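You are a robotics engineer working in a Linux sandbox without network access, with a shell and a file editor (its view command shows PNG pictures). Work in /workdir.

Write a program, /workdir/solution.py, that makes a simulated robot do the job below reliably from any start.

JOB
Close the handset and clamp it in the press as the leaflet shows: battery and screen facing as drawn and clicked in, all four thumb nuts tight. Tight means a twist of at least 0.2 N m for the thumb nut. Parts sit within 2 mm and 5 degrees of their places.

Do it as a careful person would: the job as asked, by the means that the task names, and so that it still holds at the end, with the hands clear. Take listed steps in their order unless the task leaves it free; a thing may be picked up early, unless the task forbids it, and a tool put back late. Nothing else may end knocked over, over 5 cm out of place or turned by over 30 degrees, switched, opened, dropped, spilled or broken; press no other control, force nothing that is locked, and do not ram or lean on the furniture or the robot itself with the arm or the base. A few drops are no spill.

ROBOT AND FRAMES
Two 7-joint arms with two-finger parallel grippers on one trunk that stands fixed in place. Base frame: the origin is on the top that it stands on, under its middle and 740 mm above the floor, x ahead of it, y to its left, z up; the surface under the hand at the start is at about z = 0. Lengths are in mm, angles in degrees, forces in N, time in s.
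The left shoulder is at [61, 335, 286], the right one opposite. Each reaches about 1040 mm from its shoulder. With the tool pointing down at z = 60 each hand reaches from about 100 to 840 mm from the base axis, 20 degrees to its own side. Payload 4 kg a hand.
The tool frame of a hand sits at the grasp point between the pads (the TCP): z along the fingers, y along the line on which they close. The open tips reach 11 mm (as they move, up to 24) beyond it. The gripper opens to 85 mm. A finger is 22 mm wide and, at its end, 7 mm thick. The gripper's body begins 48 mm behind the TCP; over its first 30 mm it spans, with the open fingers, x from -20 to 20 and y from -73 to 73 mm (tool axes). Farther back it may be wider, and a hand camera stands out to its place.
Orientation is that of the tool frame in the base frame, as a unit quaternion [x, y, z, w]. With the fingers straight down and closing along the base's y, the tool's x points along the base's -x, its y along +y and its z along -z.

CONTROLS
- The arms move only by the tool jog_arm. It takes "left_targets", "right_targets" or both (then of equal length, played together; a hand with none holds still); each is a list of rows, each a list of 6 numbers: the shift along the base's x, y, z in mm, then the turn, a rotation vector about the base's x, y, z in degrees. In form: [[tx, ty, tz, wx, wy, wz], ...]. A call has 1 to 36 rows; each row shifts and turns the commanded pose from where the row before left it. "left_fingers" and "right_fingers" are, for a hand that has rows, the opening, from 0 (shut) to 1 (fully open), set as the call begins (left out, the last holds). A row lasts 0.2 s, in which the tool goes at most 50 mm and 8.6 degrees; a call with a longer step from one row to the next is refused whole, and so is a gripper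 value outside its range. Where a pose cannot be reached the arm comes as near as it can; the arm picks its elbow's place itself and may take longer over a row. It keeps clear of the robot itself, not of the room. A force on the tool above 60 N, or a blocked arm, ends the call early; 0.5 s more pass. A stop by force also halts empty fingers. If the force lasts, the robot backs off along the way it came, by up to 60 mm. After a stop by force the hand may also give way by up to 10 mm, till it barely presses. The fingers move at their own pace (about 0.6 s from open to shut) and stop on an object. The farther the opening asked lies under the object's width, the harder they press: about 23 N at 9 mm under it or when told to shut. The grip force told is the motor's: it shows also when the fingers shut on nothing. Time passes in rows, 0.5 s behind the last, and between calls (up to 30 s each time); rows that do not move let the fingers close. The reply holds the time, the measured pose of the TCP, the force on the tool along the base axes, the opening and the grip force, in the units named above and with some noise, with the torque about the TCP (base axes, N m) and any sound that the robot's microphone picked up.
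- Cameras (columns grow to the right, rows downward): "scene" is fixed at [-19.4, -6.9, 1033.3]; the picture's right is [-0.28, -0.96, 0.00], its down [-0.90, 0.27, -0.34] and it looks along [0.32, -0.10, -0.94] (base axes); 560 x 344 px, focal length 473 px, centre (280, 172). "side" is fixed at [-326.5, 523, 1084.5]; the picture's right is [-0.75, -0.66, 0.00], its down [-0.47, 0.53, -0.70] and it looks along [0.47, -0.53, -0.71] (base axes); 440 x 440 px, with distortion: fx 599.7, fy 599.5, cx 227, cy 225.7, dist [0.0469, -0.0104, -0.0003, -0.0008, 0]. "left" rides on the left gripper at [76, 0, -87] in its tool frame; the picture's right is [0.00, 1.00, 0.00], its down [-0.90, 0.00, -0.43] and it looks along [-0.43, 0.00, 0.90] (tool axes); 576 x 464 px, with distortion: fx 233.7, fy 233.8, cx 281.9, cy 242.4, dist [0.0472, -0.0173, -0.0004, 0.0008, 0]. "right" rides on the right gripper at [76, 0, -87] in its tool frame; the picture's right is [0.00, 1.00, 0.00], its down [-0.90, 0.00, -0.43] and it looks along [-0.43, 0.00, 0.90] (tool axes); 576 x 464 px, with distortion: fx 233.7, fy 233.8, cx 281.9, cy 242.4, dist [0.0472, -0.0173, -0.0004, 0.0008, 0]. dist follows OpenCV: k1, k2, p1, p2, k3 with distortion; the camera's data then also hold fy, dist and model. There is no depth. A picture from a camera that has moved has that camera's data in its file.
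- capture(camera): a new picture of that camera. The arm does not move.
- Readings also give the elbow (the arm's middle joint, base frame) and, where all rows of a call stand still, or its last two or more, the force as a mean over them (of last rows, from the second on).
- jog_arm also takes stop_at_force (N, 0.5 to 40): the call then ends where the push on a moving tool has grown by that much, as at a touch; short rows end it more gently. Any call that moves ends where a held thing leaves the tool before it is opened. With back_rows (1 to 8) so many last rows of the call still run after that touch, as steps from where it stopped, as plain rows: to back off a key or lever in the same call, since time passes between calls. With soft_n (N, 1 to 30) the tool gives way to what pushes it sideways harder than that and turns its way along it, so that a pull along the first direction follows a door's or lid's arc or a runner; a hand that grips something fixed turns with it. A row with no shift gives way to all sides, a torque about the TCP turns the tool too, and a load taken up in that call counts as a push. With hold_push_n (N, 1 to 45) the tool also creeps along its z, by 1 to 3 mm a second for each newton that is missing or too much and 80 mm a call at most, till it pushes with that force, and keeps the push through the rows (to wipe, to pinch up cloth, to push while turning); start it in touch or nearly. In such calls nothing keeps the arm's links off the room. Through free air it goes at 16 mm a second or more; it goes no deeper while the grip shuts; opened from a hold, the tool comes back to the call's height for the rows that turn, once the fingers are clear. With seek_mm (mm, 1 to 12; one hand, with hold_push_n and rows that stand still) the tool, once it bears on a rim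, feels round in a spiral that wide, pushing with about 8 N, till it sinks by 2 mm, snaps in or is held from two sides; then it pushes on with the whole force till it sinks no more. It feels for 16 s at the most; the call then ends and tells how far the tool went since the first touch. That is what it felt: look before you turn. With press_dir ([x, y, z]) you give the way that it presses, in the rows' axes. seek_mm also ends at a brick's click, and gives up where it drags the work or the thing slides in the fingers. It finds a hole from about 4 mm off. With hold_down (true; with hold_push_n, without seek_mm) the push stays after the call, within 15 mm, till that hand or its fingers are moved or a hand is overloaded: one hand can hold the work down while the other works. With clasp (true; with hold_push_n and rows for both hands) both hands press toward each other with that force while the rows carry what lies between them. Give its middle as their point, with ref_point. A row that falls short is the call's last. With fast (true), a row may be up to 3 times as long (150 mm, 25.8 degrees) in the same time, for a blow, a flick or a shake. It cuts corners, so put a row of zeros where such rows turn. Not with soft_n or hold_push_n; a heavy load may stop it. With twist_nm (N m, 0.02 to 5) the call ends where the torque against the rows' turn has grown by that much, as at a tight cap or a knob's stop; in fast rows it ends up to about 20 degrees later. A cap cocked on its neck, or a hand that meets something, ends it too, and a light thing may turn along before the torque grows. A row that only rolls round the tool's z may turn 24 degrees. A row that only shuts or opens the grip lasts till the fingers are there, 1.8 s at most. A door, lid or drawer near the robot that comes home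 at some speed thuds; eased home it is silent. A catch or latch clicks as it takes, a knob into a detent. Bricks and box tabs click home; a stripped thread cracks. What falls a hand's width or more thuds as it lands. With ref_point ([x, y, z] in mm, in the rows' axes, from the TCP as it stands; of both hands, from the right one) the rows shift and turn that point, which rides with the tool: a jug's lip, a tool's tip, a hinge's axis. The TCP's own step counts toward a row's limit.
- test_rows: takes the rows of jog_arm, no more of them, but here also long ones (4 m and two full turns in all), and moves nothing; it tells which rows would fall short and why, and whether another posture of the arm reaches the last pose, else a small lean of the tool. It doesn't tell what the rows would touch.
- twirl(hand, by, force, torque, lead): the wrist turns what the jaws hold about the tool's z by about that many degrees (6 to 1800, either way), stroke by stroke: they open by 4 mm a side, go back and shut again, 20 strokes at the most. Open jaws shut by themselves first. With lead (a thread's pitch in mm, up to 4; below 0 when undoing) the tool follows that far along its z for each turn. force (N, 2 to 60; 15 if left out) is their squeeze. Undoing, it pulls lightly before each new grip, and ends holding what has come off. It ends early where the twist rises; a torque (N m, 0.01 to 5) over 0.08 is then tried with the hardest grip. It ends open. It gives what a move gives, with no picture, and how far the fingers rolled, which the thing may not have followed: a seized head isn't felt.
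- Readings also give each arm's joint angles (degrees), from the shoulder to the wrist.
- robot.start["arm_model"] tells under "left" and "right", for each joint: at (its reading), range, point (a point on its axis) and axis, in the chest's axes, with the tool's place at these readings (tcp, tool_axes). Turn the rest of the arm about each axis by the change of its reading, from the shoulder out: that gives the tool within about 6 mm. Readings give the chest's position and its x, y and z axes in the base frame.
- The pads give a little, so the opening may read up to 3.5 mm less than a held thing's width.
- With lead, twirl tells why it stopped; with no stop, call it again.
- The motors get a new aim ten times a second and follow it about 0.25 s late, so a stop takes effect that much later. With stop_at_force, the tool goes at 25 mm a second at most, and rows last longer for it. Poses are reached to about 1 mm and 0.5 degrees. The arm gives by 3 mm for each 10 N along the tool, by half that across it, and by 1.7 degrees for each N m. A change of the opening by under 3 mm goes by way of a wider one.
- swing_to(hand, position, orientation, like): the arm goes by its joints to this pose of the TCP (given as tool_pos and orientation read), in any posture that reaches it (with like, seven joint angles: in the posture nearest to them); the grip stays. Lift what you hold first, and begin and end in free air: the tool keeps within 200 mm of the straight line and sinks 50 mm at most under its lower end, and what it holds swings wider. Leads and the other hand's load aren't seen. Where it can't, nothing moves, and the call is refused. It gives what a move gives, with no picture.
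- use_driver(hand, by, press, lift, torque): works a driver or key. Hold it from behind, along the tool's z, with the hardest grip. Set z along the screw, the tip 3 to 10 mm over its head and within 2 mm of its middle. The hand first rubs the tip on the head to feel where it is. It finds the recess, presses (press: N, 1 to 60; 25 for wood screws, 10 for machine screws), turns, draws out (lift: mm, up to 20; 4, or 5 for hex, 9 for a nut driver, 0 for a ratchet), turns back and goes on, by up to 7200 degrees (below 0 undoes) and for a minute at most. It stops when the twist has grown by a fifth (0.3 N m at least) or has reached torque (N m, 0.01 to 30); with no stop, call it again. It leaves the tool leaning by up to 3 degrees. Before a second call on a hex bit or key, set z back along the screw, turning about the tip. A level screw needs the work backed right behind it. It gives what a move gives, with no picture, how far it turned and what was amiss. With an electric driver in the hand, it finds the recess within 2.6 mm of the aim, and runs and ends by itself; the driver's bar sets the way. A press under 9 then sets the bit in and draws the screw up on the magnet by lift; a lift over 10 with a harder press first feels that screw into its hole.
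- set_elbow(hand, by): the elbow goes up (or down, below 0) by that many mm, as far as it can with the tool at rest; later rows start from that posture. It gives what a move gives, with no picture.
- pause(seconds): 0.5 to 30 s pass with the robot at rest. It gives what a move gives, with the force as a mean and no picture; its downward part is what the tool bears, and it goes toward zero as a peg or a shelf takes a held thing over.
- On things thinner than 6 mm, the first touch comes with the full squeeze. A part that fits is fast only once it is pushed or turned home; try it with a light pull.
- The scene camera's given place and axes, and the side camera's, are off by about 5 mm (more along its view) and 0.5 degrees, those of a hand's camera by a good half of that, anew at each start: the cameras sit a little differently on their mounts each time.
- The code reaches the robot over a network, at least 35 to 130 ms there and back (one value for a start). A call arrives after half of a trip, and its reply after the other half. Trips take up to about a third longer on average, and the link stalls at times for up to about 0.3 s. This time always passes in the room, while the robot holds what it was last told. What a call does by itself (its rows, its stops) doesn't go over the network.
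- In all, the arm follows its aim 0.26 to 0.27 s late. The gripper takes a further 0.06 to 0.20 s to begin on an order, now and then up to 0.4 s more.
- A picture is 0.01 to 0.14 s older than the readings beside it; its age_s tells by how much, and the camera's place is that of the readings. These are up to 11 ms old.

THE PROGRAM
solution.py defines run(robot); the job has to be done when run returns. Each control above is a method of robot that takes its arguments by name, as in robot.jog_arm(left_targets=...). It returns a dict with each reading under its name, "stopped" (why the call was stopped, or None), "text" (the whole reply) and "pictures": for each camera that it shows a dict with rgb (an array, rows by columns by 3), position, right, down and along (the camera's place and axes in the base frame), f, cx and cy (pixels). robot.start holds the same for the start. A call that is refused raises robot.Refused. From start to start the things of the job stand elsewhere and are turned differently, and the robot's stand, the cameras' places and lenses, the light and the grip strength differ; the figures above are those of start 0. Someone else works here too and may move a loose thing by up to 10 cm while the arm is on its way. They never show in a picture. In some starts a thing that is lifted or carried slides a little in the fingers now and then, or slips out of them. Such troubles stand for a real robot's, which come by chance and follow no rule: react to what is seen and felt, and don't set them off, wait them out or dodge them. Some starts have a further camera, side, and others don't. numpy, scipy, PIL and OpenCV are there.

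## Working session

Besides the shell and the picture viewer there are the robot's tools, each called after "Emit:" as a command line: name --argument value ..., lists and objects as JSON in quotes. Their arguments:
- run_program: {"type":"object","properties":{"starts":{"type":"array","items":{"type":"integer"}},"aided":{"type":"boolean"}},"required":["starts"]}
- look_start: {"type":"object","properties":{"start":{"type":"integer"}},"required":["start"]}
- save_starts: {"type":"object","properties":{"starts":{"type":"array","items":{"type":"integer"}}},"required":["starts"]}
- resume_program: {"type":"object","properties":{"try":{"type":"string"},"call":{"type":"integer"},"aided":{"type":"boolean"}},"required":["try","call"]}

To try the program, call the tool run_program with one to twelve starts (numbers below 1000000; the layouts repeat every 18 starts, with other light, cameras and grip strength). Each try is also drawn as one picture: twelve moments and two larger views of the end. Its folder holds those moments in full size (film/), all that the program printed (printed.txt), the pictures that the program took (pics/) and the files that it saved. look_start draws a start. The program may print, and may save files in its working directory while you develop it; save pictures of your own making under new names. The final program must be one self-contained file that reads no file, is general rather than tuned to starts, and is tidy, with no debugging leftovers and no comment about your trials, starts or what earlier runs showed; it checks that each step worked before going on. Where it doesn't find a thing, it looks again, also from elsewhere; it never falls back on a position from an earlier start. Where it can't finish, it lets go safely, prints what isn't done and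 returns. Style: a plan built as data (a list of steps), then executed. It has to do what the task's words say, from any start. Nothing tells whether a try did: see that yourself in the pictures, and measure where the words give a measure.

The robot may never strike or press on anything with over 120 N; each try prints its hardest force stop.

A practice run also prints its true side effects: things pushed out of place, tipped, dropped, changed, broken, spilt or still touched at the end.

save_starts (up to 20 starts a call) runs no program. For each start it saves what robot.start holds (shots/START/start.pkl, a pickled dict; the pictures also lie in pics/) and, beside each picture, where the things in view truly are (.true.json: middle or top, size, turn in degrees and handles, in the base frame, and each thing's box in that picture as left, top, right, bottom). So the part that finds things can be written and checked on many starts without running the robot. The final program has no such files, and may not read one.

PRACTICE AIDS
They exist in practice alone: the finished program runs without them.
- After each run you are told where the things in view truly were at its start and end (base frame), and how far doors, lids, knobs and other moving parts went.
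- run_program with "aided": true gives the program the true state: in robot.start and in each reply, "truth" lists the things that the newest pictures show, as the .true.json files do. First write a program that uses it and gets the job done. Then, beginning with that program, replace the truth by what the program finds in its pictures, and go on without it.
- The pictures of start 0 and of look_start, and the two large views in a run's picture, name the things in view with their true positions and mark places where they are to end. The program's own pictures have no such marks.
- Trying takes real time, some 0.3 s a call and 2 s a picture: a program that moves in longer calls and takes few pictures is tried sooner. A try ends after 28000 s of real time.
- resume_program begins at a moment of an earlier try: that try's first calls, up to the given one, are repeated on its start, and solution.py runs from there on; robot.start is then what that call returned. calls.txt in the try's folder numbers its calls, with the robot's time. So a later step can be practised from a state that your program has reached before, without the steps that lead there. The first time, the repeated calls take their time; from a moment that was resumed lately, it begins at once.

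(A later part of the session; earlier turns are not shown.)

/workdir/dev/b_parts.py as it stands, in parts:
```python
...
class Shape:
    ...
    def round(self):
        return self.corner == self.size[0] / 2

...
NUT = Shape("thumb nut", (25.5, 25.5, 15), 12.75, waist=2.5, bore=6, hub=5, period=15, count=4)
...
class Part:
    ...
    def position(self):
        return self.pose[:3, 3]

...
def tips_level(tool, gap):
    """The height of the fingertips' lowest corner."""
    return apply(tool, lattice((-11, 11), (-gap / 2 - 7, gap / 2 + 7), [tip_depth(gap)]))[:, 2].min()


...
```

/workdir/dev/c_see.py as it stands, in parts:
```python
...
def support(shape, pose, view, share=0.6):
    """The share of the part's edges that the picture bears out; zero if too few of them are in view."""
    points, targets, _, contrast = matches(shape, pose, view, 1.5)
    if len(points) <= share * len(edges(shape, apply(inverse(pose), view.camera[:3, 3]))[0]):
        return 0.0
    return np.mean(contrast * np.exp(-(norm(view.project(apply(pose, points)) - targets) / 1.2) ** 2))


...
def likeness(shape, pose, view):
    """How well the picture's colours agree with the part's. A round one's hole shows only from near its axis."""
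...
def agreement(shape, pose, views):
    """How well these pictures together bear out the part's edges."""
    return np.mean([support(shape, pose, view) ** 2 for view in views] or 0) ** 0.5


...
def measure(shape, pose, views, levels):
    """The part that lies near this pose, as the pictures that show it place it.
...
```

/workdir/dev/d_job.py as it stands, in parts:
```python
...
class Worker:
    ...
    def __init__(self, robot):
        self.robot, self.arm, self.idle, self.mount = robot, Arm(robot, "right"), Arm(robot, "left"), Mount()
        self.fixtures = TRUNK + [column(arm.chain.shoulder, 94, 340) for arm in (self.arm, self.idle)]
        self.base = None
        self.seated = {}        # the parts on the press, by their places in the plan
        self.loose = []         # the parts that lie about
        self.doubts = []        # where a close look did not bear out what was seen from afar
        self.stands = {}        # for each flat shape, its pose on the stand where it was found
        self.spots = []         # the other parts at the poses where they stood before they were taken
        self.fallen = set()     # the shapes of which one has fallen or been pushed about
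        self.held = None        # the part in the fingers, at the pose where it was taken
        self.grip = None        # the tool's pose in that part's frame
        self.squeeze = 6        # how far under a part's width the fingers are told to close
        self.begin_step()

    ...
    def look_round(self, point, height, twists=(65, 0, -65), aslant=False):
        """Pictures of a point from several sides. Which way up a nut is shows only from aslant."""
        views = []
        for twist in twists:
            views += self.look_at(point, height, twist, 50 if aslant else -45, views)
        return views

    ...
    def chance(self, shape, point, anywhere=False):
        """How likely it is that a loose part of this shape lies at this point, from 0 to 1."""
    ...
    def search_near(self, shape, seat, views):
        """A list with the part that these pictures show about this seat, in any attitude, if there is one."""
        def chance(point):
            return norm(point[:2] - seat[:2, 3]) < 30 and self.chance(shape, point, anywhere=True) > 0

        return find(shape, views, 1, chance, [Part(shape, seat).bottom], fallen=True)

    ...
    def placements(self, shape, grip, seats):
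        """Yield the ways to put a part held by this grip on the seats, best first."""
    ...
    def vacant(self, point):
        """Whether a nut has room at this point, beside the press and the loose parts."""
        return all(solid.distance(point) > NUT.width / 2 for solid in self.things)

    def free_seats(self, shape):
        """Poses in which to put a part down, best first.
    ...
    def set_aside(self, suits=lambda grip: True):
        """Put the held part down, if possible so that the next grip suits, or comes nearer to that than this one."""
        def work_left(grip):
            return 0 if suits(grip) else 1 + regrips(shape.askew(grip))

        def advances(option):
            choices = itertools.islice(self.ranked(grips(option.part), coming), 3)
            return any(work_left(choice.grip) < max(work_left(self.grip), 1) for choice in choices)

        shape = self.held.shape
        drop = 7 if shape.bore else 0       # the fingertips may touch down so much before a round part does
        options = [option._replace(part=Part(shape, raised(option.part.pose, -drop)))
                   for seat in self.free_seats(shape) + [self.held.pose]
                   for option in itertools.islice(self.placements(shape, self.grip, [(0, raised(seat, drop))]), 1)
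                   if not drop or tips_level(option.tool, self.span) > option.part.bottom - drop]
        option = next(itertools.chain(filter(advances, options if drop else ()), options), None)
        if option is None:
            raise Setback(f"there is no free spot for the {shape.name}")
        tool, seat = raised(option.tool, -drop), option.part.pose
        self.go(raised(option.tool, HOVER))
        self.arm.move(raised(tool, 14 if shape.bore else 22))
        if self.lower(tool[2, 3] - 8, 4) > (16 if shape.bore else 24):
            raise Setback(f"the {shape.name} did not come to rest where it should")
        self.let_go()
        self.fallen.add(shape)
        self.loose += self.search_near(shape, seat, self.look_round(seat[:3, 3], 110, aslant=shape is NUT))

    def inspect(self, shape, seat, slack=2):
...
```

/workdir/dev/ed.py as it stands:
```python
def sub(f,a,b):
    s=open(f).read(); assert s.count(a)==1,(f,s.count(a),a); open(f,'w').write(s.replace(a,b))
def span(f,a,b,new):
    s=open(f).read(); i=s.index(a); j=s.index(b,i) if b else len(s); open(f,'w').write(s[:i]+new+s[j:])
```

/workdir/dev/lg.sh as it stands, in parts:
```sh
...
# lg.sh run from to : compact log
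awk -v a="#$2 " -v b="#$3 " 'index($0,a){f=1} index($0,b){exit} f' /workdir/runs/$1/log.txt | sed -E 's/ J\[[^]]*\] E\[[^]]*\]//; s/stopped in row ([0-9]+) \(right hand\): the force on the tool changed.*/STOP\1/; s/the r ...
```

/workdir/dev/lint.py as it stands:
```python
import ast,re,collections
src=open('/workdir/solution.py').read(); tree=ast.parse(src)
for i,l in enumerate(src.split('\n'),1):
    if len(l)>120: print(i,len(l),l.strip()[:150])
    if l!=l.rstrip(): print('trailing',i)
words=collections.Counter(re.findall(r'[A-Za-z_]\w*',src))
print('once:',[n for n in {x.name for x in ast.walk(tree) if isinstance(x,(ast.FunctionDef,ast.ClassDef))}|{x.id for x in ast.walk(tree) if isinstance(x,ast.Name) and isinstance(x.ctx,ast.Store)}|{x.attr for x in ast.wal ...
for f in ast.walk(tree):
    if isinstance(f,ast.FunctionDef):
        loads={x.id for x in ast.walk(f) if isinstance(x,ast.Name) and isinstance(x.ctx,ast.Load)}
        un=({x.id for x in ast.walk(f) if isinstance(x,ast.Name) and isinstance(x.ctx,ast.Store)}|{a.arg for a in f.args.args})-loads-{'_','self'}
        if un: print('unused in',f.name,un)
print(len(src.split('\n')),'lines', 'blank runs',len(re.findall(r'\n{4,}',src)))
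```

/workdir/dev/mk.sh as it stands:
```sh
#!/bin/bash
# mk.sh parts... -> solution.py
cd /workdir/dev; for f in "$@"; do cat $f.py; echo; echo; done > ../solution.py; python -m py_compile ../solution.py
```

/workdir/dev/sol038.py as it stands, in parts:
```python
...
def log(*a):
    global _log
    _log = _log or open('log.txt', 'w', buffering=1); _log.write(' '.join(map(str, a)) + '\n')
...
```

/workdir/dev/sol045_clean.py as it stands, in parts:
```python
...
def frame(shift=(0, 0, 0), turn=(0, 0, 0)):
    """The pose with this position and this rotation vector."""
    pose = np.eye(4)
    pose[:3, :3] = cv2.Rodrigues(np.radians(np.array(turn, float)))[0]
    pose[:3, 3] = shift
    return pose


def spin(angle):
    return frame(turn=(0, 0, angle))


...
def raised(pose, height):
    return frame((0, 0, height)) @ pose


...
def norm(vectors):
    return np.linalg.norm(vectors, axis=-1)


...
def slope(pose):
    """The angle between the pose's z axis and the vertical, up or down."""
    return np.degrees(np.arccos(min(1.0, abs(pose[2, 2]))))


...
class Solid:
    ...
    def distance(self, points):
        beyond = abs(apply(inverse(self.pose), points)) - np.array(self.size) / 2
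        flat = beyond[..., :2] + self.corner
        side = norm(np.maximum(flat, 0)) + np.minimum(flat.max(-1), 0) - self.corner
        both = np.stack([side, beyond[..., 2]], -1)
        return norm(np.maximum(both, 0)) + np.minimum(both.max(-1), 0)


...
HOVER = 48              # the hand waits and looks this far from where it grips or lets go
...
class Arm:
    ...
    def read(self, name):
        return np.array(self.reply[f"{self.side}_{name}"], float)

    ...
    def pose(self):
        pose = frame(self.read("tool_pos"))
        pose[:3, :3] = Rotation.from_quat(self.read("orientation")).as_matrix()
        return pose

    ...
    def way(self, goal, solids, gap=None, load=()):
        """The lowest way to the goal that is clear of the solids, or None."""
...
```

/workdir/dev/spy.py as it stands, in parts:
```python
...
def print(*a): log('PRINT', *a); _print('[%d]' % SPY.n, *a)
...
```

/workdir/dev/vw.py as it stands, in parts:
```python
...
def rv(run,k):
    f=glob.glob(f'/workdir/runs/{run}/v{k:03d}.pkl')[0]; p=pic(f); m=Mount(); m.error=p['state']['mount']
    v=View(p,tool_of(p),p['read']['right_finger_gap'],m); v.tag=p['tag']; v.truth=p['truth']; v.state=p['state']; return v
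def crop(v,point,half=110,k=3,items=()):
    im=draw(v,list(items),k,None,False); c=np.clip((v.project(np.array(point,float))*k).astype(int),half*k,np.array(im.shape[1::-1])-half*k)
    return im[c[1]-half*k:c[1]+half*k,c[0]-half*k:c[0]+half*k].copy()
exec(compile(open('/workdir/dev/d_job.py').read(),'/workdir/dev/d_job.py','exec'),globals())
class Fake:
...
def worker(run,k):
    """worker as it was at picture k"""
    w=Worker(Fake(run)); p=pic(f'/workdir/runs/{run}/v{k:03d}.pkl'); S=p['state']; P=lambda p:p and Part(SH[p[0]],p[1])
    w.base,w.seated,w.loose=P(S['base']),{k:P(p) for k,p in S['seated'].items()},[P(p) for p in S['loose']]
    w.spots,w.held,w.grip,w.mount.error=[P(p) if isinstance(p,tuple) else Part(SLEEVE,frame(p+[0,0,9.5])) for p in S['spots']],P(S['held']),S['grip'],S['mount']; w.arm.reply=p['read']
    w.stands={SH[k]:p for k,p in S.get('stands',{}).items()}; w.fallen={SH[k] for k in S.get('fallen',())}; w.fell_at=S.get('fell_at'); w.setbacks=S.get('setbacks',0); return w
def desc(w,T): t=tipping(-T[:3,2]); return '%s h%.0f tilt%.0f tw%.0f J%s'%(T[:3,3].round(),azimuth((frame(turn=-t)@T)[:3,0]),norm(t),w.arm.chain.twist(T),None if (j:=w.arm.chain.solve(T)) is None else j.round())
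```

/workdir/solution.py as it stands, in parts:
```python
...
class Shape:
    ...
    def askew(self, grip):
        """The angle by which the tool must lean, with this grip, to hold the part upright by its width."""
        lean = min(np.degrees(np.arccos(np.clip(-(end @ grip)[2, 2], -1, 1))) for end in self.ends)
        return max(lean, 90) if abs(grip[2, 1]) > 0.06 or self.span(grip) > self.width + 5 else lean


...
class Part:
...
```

```bash
cd /workdir/runs; F='s/ J\[[^]]*\] E\[[^]]*\]//; s/stopped in row ([0-9]+) \(right hand\): the force on the tool changed.*/STOP\1/; s/ cpu [0-9.]+$//; s/ Tz-?[0-9.]+//'
echo == 73; sed -n 613,749p 046_start73/log.txt | grep -E "F\[[^]]*([0-9]{2}|[5-9])|SETBACK|stopped|confirm" | sed -E "$F" | cut -c1-150 | head -14
echo == 83; sed -n 620,771p 046_start83/log.txt | grep -E "F\[[^]]*([0-9]{2}|[5-9])|SETBACK|stopped|confirm" | sed -E "$F" | cut -c1-150 | head -14
cd ../dev; grep -o "capture v[0-9]* .*" ../runs/046_start77/log.txt | tail -40 | awk '{print $2,$3}' | tr '\n' ' '; grep -o "capture v[0-9]* .*" ../runs/046_start74/log.txt | tail -6
cat > r5.py <<'E'
from vw import *
import re
run='046_start74'; k=int(re.findall(r'capture v(\d+)',open(f'/workdir/runs/{run}/log.txt').read())[-1]); w=worker(run,k); sh=NUT
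w.fixtures=w.fixtures
print(desc(w,w.arm.pose), w.arm.read('joint angles'))
opts=[o for seat in w.free_seats(sh) for o in itertools.islice(w.placements(sh,w.grip,[(0,raised(seat,7))]),1) if tips_level(o.tool,w.span)>o.part.bottom-14]
print(len(opts))
for o in opts[:40]:
    t=time.time(); ok=w.arm.way(raised(o.tool,HOVER),w.solids,None,w.load) is not None
    print(desc(w,o.tool)[:45],slope(o.part.pose).round(),ok,'%.1f'%(time.time()-t))
E
timeout 60 python r5.py
```

```text
== 73
  #511 capture v121 confirm thumb nut
@ confirm thumb nut at [  86.3 -235.5    7.5] slope 0.0 err [0.3 0.5 0. ] yaw 0.0 ttilt 0
  #520 jog_a targ=9 stop=4 t910/2819 [367.3, -478.7, 26.9] h-74.9 tilt35.0 gap24.2 F[0 0 0] STOP7
  #540 capture v127 confirm thumb nut
@ confirm thumb nut at [ 365.  -466.8    7. ] slope 0.0 err [ 1.   0.2 -1. ] yaw 0.0 ttilt 4
  #543 jog_a targ=1 fing=20 t946/2855 [366.3, -466.2, 29.0] h-108.8 tilt2.3 gap26.1 F[ 0 -1  5] 
  #556 jog_a targ=4 stop=4 t965/2878 [245.7, -204.1, 78.1] h153.2 tilt2.8 gap25.8 F[0 1 0] STOP3
  #557 jog_a targ=3 hold=5 seek=4 pres=[0, 0, -1] t970/2885 [245.5, -204.0, 77.8] h153.3 tilt2.9 gap25.8 F[-1  0  0] the right tool went since the fir
  #558 jog_a targ=12 hold=3 ref_=[-1.716093558901008, 0.9083266740990439, -20.23846030358377] t973/2890 [235.8, -206.7, 76.6] h92.4 tilt2.9 gap23.8 F[
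== 83
  #583 capture v131 confirm thumb nut
@ confirm thumb nut at [293.1 -57.   56.8] slope 0.0 err [0.1 0.  0.3] yaw 0.0 ttilt 0
  #592 jog_a targ=2 t918/2405 [292.8, -55.0, 116.3] h53.9 tilt0.7 gap19.3 F[ 0 -1  0] stopped in row 2 (right hand): the held thing left the tool; the
SETBACK in pick the part slipped out of the fingers
SETBACK in bring the part slipped out of the fingers
v174 survey v175 survey v176 survey v177 confirm v178 set_aside v179 set_aside v180 set_aside v181 pick v182 pick v183 confirm v184 gauge v185 check_press v186 check_press v187 check_press v188 check_press v189 confirm v190 set_aside v191 set_aside v192 set_aside v193 check_press v194 inspect v195 inspect v196 inspect v197 survey v198 survey v199 survey v200 survey v201 survey v202 survey v203 survey v204 survey v205 survey v206 survey v207 survey v208 survey v209 survey v210 survey v211 survey v212 survey v213 survey capture v110 confirm thumb nut
capture v111 check_press thumb nut
capture v112 check_press thumb nut
capture v113 check_press thumb nut
capture v114 check_press thumb nut
capture v115 check_press thumb nut
[ 221. -137.  170.] h165 tilt45 tw63 J[102.  20.   0. 139.  50.  57.  22.] [ 88.3  21.2 -16.8 138.9  51.9  61.9  17.4]
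91
[ 135. -229.   30.] h13 tilt52 tw-112 J[ 124. 90.0 True 0.0
[263.  18.  45.] h6 tilt47 tw-86 J[  92.   49 90.0 False 1.4
[410.  15.  45.] h-0 tilt45 tw-69 J[  69.   4 90.0 True 1.9
[263. 105.  45.] h-0 tilt45 tw-92 J[  92.   5 90.0 False 1.5
[410. 105.  45.] h-0 tilt45 tw-73 J[  73.   5 90.0 True 2.2
[  99. -107.   30.] h43 tilt52 tw-92 J[ 134.  90.0 True 1.3
[411.   9.  45.] h36 tilt47 tw-28 J[  64.   4 90.0 True 0.2
[267.  94.  45.] h24 tilt47 tw-57 J[ 80.  48. 90.0 True 0.1
[414.  94.  45.] h24 tilt47 tw-30 J[ 54.  47. 90.0 True 0.1
[ 237. -310.   35.] h47 tilt52 tw102 J[-54.   90.0 True 0.2
[272.  91.  45.] h60 tilt45 tw-6 J[ 66.  47.  90.0 True 0.1
[419.  91.  45.] h60 tilt45 tw17 J[ 43.  46.  90.0 True 0.1
[ 244. -310.   36.] h84 tilt47 tw123 J[-40.   90.0 True 0.1
[ 158. -252.   30.] h77 tilt52 tw112 J[-35.   90.0 True 0.1
[283.  -2.  45.] h84 tilt47 tw63 J[ 21.  47.  90.0 True 0.1
[428.  -2.  45.] h90 tilt45 tw74 J[ 16.  48.  90.0 True 0.1
[277.  88.  45.] h96 tilt47 tw45 J[ 51.  48.  90.0 True 0.1
[428.  88.  45.] h90 tilt45 tw62 J[ 28.  49.  90.0 True 0.1
[196. -95.  31.] h114 tilt47 tw100 J[ 14.  50 90.0 True 0.1
[ 131. -115.   30.] h107 tilt52 tw91 J[ 16.   90.0 True 0.1
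[ 252. -306.   36.] h114 tilt47 tw135 J[-22.  90.0 True 0.1
[195. -94.  31.] h114 tilt47 tw100 J[ 14.  50 90.0 True 0.0
[ 166. -247.   30.] h107 tilt52 tw117 J[-10.  90.0 True 0.1
[195. -95.  31.] h114 tilt47 tw100 J[ 14.  50 90.0 True 0.0
[292.   2.  45.] h114 tilt47 tw90 J[ 23.  50. 90.0 True 0.0
[439.   2.  45.] h114 tilt47 tw96 J[ 17.  60. 90.0 True 0.1
[289.  91.  45.] h120 tilt45 tw86 J[ 34.  49. 90.0 True 0.1
[436.  91.  45.] h120 tilt45 tw95 J[ 25.  57. 90.0 True 0.1
[ 134. -109.   31.] h144 tilt47 tw115 J[ 29.  90.0 True 0.0
[ 257. -298.   36.] h144 tilt47 tw148 J[ -4.  90.0 True 0.1
[ 169. -241.   31.] h144 tilt47 tw139 J[  5.  90.0 True 0.0
[441.   4.  45.] h156 tilt47 tw138 J[ 18.  60 90.0 True 0.1
[295.  97.  45.] h150 tilt45 tw113 J[ 37.  56 90.0 True 1.1
[441.  94.  45.] h156 tilt47 tw130 J[ 26.  63 90.0 True 0.1
[ 134. -100.   31.] h174 tilt47 tw129 J[ 44.  90.0 True 0.7
[ 258. -289.   36.] h174 tilt47 tw161 J[ 13.  90.0 True 0.0
[ 170. -232.   31.] h174 tilt47 tw149 J[ 25.  90.0 True 0.0
[298.  15.  45.] h180 tilt45 tw143 J[ 37.  60 90.0 True 0.9
[297. 105.  45.] h180 tilt45 tw136 J[ 44.  66 90.0 True 1.1
[198. -70.  31.] h-156 tilt47 tw149 J[ 54.  5 90.0 True 0.8
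```

```bash
cd /workdir/dev; cat > m31.py <<'E'
from ed import *
sub('d_job.py','''        return all(solid.distance(point) > NUT.width / 2 for solid in self.things)
''','''        return (all(solid.distance(point) > NUT.width / 2 for solid in self.things)
                and all(norm(point[:2] - other[:2]) > NUT.width / 2 for other in self.doubts))
''')
sub('d_job.py','''        option = next(itertools.chain(filter(advances, options if drop else ()), options), None)
        if option is None:
            raise''','''        for option in itertools.chain(filter(advances, options if drop else ()), options):
            if self.arm.way(raised(option.tool, HOVER), self.solids, load=self.load):
                break
        else:
            raise''')
sub('d_job.py','''> (16 if shape.bore else 24):
''','''> (16 if shape.bore else 24):
            self.doubts.append(seat[:3, 3])
''')
sub('d_job.py',"# where a close look did not bear out what was seen from afar","# where a close look or a touch did not bear out what was seen from afar")
E
PYTHONPATH=. python m31.py
cat > r6.py <<'E'
from vw import *
run='046_start77'; V=[rv(run,k) for k in (190,191,192)]; w=worker(run,192)
T=[t for v in V for t in v.truth if t['name']=='thumb nut' and t['centre'][1]>50]; print(T[:1]); c=np.array(T[0]['centre'],float)
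seat=frame(c)@frame(turn=(0,90,0))
for yaw in range(0,360,30):
    p=measure(NUT,frame(c)@spin(yaw)@frame(turn=(0,90,0)),V,[14])
    if p.score>0.15: print(yaw,p.position.round(1),p.pose[:3,2].round(2),round(p.score,2),round(agreement(NUT,p.pose,V),2),[(round(support(NUT,p.pose,v),2),round(likeness(NUT,p.pose,v),2)) for v in V])
print(w.search_near(NUT,seat,V), w.chance(NUT,c,anywhere=True))
cv2.imwrite('a.png',np.hstack([crop(v,c,50,4) for v in V]))
E
python r6.py; cd ../runs; for s in 72 73 74 75 76 77 78 79 80 81 82 83; do echo -n "$s: "; grep -E "^@ (set_aside|confirm thumb|survey)|^@ lower" 046_start$s/log.txt | grep -A1 set_aside | grep -v "^--\|set_aside" | sed -E 's/ err.*ttilt/ t/; s/ cpu.*//; s/@ confirm thumb nut at//' | tr '\n' '|'; echo; done
```

```text
[{'name': 'thumb nut', 'centre': [226.0, 71.0, 26.0], 'size': [26.0, 26.0, 15.0], 'yaw': 91.0, 'tilt': 90, 'foot_top_z': [9.0, 43.0]}]
0 [227.1  70.7  26.8] [1.   0.05 0.  ] 0.6 0.63 [(np.float64(0.58), np.float64(0.93)), (np.float64(0.51), np.float64(0.87)), (np.float64(0.77), np.float64(0.87))]
30 [227.4  70.   26.8] [0.99 0.17 0.02] 0.53 0.57 [(np.float64(0.52), np.float64(0.9)), (np.float64(0.45), np.float64(0.86)), (np.float64(0.7), np.float64(0.87))]
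60 [227.2  70.2  26.8] [0.52 0.85 0.  ] 0.33 0.33 [(np.float64(0.35), np.float64(0.95)), (np.float64(0.16), np.float64(0.93)), (np.float64(0.43), np.float64(0.75))]
90 [225.9  74.6  26.8] [ 0.04 -1.   -0.  ] 0.2 0.26 [(np.float64(0.25), np.float64(0.93)), (np.float64(0.22), np.float64(0.76)), (np.float64(0.31), np.float64(0.57))]
120 [224.5  73.4  26.8] [ 0.53 -0.85 -0.  ] 0.29 0.34 [(np.float64(0.36), np.float64(0.93)), (np.float64(0.36), np.float64(0.71)), (np.float64(0.29), np.float64(0.6))]
150 [227.4  72.4  26.8] [-0.87  0.49  0.  ] 0.22 0.31 [(np.float64(0.21), np.float64(0.93)), (np.float64(0.36), np.float64(0.68)), (np.float64(0.35), np.float64(0.45))]
180 [227.1  71.   26.8] [-1.   -0.02  0.  ] 0.29 0.36 [(np.float64(0.39), np.float64(0.91)), (np.float64(0.23), np.float64(0.66)), (np.float64(0.42), np.float64(0.57))]
210 [227.4  70.1  26.8] [-0.89 -0.46  0.  ] 0.2 0.29 [(np.float64(0.23), np.float64(0.82)), (np.float64(0.35), np.float64(0.6)), (np.float64(0.28), np.float64(0.58))]
240 [227.9  72.8  26.8] [-0.53 -0.85  0.  ] 0.26 0.29 [(np.float64(0.31), np.float64(0.94)), (np.float64(0.19), np.float64(0.82)), (np.float64(0.35), np.float64(0.68))]
270 [226.   73.4  26.8] [ 0.01 -1.    0.  ] 0.2 0.26 [(np.float64(0.25), np.float64(0.93)), (np.float64(0.19), np.float64(0.72)), (np.float64(0.32), np.float64(0.58))]
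300 [227.3  72.7  26.8] [ 0.57 -0.82  0.  ] 0.33 0.38 [(np.float64(0.33), np.float64(0.92)), (np.float64(0.4), np.float64(0.86)), (np.float64(0.39), np.float64(0.79))]
330 [227.   70.8  27. ] [ 1.    0.02 -0.03] 0.61 0.65 [(np.float64(0.58), np.float64(0.93)), (np.float64(0.55), np.float64(0.87)), (np.float64(0.79), np.float64(0.87))]
[] 1.0
72:  [169.3 -83.8   8.1] slope 0.0 t 0| [168.4 -83.2   7.7] slope 0.0 t 0| [169.1 -84.4   7.9] slope 0.0 t 0| [ 225.7 -235.5   17.4] slope 90.0 t 90| [279.1  20.2  27.1] slope 90.0 t 90| [278.2  21.2  21.5] slope 0.0 t 0|
73:  [ 364.5 -466.2    7.3] slope 0.0 t 4| [ 365.  -466.8    7. ] slope 0.0 t 4| [  85.1 -239.8   13.2] slope 90.0 t 90| [ 364.1 -465.8    7.4] slope 0.0 t 4|
74:  [183.6 -80.6   7.5] slope 0.0 t 0| [184.1 -81.9   7.3] slope 0.0 t 0| [ 231.7 -140.4    8.3] slope 0.0 t 180|
75:  [136.5 -86.4   7.5] slope 0.0 t 0| [493.1 -57.6   7.6] slope 0.0 t 180|
76:  [ 302.8 -341.7   12.5] slope 0.0 t 0| [235.5  32.5  21.5] slope 0.0 t 0|
77: @ lower short 9.5| [ 108.2 -120.     7.5] slope 0.0 t 0| [227.8  65.4  20.6] slope 0.0 t 0|
78: @ survey | [118.1 -47.6   7.5] slope 0.0 t 0| [122.2 -47.8   7.5] slope 0.0 t 0| [117.3 -47.4   7.5] slope 0.0 t 0|
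79:  [ 291.2 -558.6   12.3] slope 0.0 t 0| [ 291.3 -560.    12.5] slope 0.0 t 0|
80: @ survey | [170.2 -92.2   7.3] slope 0.0 t 0|
81:  [418.6 -74.2   7.6] slope 0.0 t 0| [  90.6 -149.2   12.6] slope 90.0 t 90| [419.1 -73.3   7.6] slope 0.0 t 0|
82: @ lower short 1.2| [284.1  64.2  27.1] slope 90.0 t 90| [475.8 -54.2   7.4] slope 0.0 t 0|
83:  [208.1 -83.2   7.5] slope 0.0 t 0| [210.7 -81.3   7.6] slope 0.0 t 0|
```

View /workdir/dev/a.png

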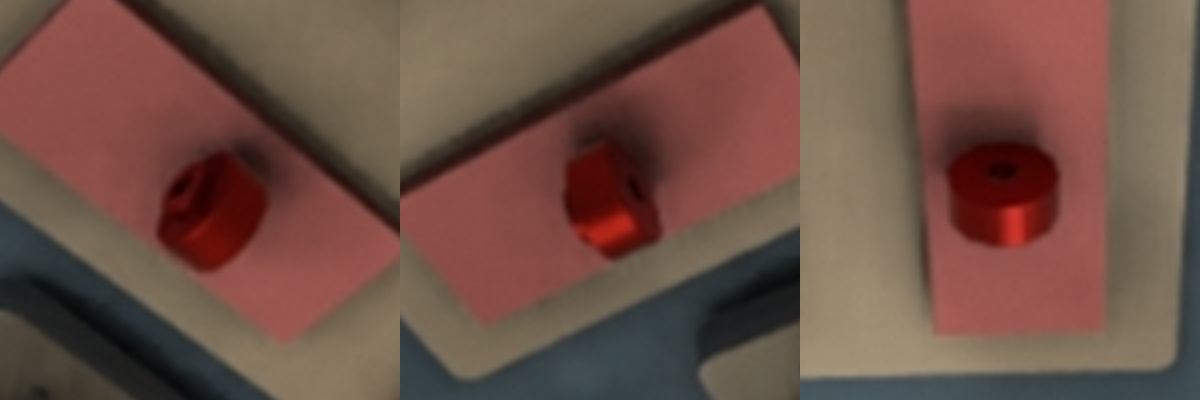

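```bash
cd /workdir/dev; cat > m32.py <<'E'
from ed import *
sub('d_job.py','''        self.loose += self.search_near(shape, seat, self.look_round(seat[:3, 3], 110, aslant=shape is NUT))
''','''        views = self.look_round(seat[:3, 3], 110, aslant=shape is NUT)
        as_put = measure(shape, seat, views, [option.part.bottom])
        self.loose += self.search_near(shape, seat, views) or [as_put] * bool(as_put.score > 0.45)
''')
E
PYTHONPATH=. python m32.py; ./mk.sh a_core b_parts c_see d_job; python lint.py; cp ../solution.py sol047.py; grep -n -A32 "def set_aside" ../solution.py; grep -nE "open\(|pickle|truth|SPY|log\(" ../solution.py
cat > r7.py <<'E'
from vw import *
import re
run='046_start74'; k=int(re.findall(r'capture v(\d+)',open(f'/workdir/runs/{run}/log.txt').read())[-1]); w=worker(run,k)
V=[rv('046_start77',k) for k in (190,191,192)]
w.go=lambda p,gap=None: print('go',desc(w,p)[:50]); w.arm.move=lambda *a,**k:None; w.lower=lambda *a:8; w.let_go=lambda:None; w.look_round=lambda *a,**k:V
t=time.time(); w.set_aside(lambda g: NUT.askew(g)<=6); print(time.time()-t,len(w.loose))
w.held=Part(NUT,np.eye(4)); w.look_round=lambda *a,**k:[]; w.set_aside(); print('ok')
E
python r7.py
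```

```text
once: ['run']
unused in prepare {'step'}
1666 lines blank runs 0
1392:    def set_aside(self, suits=lambda grip: True):
1393-        """Put the held part down, if possible so that the next grip suits, or comes nearer to that than this one."""
1394-        def work_left(grip):
1395-            return 0 if suits(grip) else 1 + regrips(shape.askew(grip))
1396-
1397-        def advances(option):
1398-            choices = itertools.islice(self.ranked(grips(option.part), coming), 3)
1399-            return any(work_left(choice.grip) < max(work_left(self.grip), 1) for choice in choices)
1400-
1401-        shape = self.held.shape
1402-        drop = 7 if shape.bore else 0       # the fingertips may touch down so much before a round part does
1403-        options = [option._replace(part=Part(shape, raised(option.part.pose, -drop)))
1404-                   for seat in self.free_seats(shape) + [self.held.pose]
1405-                   for option in itertools.islice(self.placements(shape, self.grip, [(0, raised(seat, drop))]), 1)
1406-                   if not drop or tips_level(option.tool, self.span) > option.part.bottom - drop]
1407-        for option in itertools.chain(filter(advances, options if drop else ()), options):
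1408-            if self.arm.way(raised(option.tool, HOVER), self.solids, load=self.load):
1409-                break
1410-        else:
1411-            raise Setback(f"there is no free spot for the {shape.name}")
1412-        tool, seat = raised(option.tool, -drop), option.part.pose
1413-        self.go(raised(option.tool, HOVER))
1414-        self.arm.move(raised(tool, 14 if shape.bore else 22))
1415-        if self.lower(tool[2, 3] - 8, 4) > (16 if shape.bore else 24):
1416-            self.doubts.append(seat[:3, 3])
1417-            raise Setback(f"the {shape.name} did not come to rest where it should")
1418-        self.let_go()
1419-        self.fallen.add(shape)
1420-        views = self.look_round(seat[:3, 3], 110, aslant=shape is NUT)
1421-        as_put = measure(shape, seat, views, [option.part.bottom])
1422-        self.loose += self.search_near(shape, seat, views) or [as_put] * bool(as_put.score > 0.45)
1423-
1424-    def inspect(self, shape, seat, slack=2):
836:            wanted = np.log(np.add(colour, 40))
837:            errors = np.log(np.maximum(view.colours(pixels[view.shows(pixels)]), 0) + 40) - wanted
go [267.  94.  93.] h24 tilt47 tw-57 J[ 80.  38.   0.
8.598480701446533 5
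go [410.  15.  93.] h-0 tilt45 tw-69 J[  69.   40.   
ok
```

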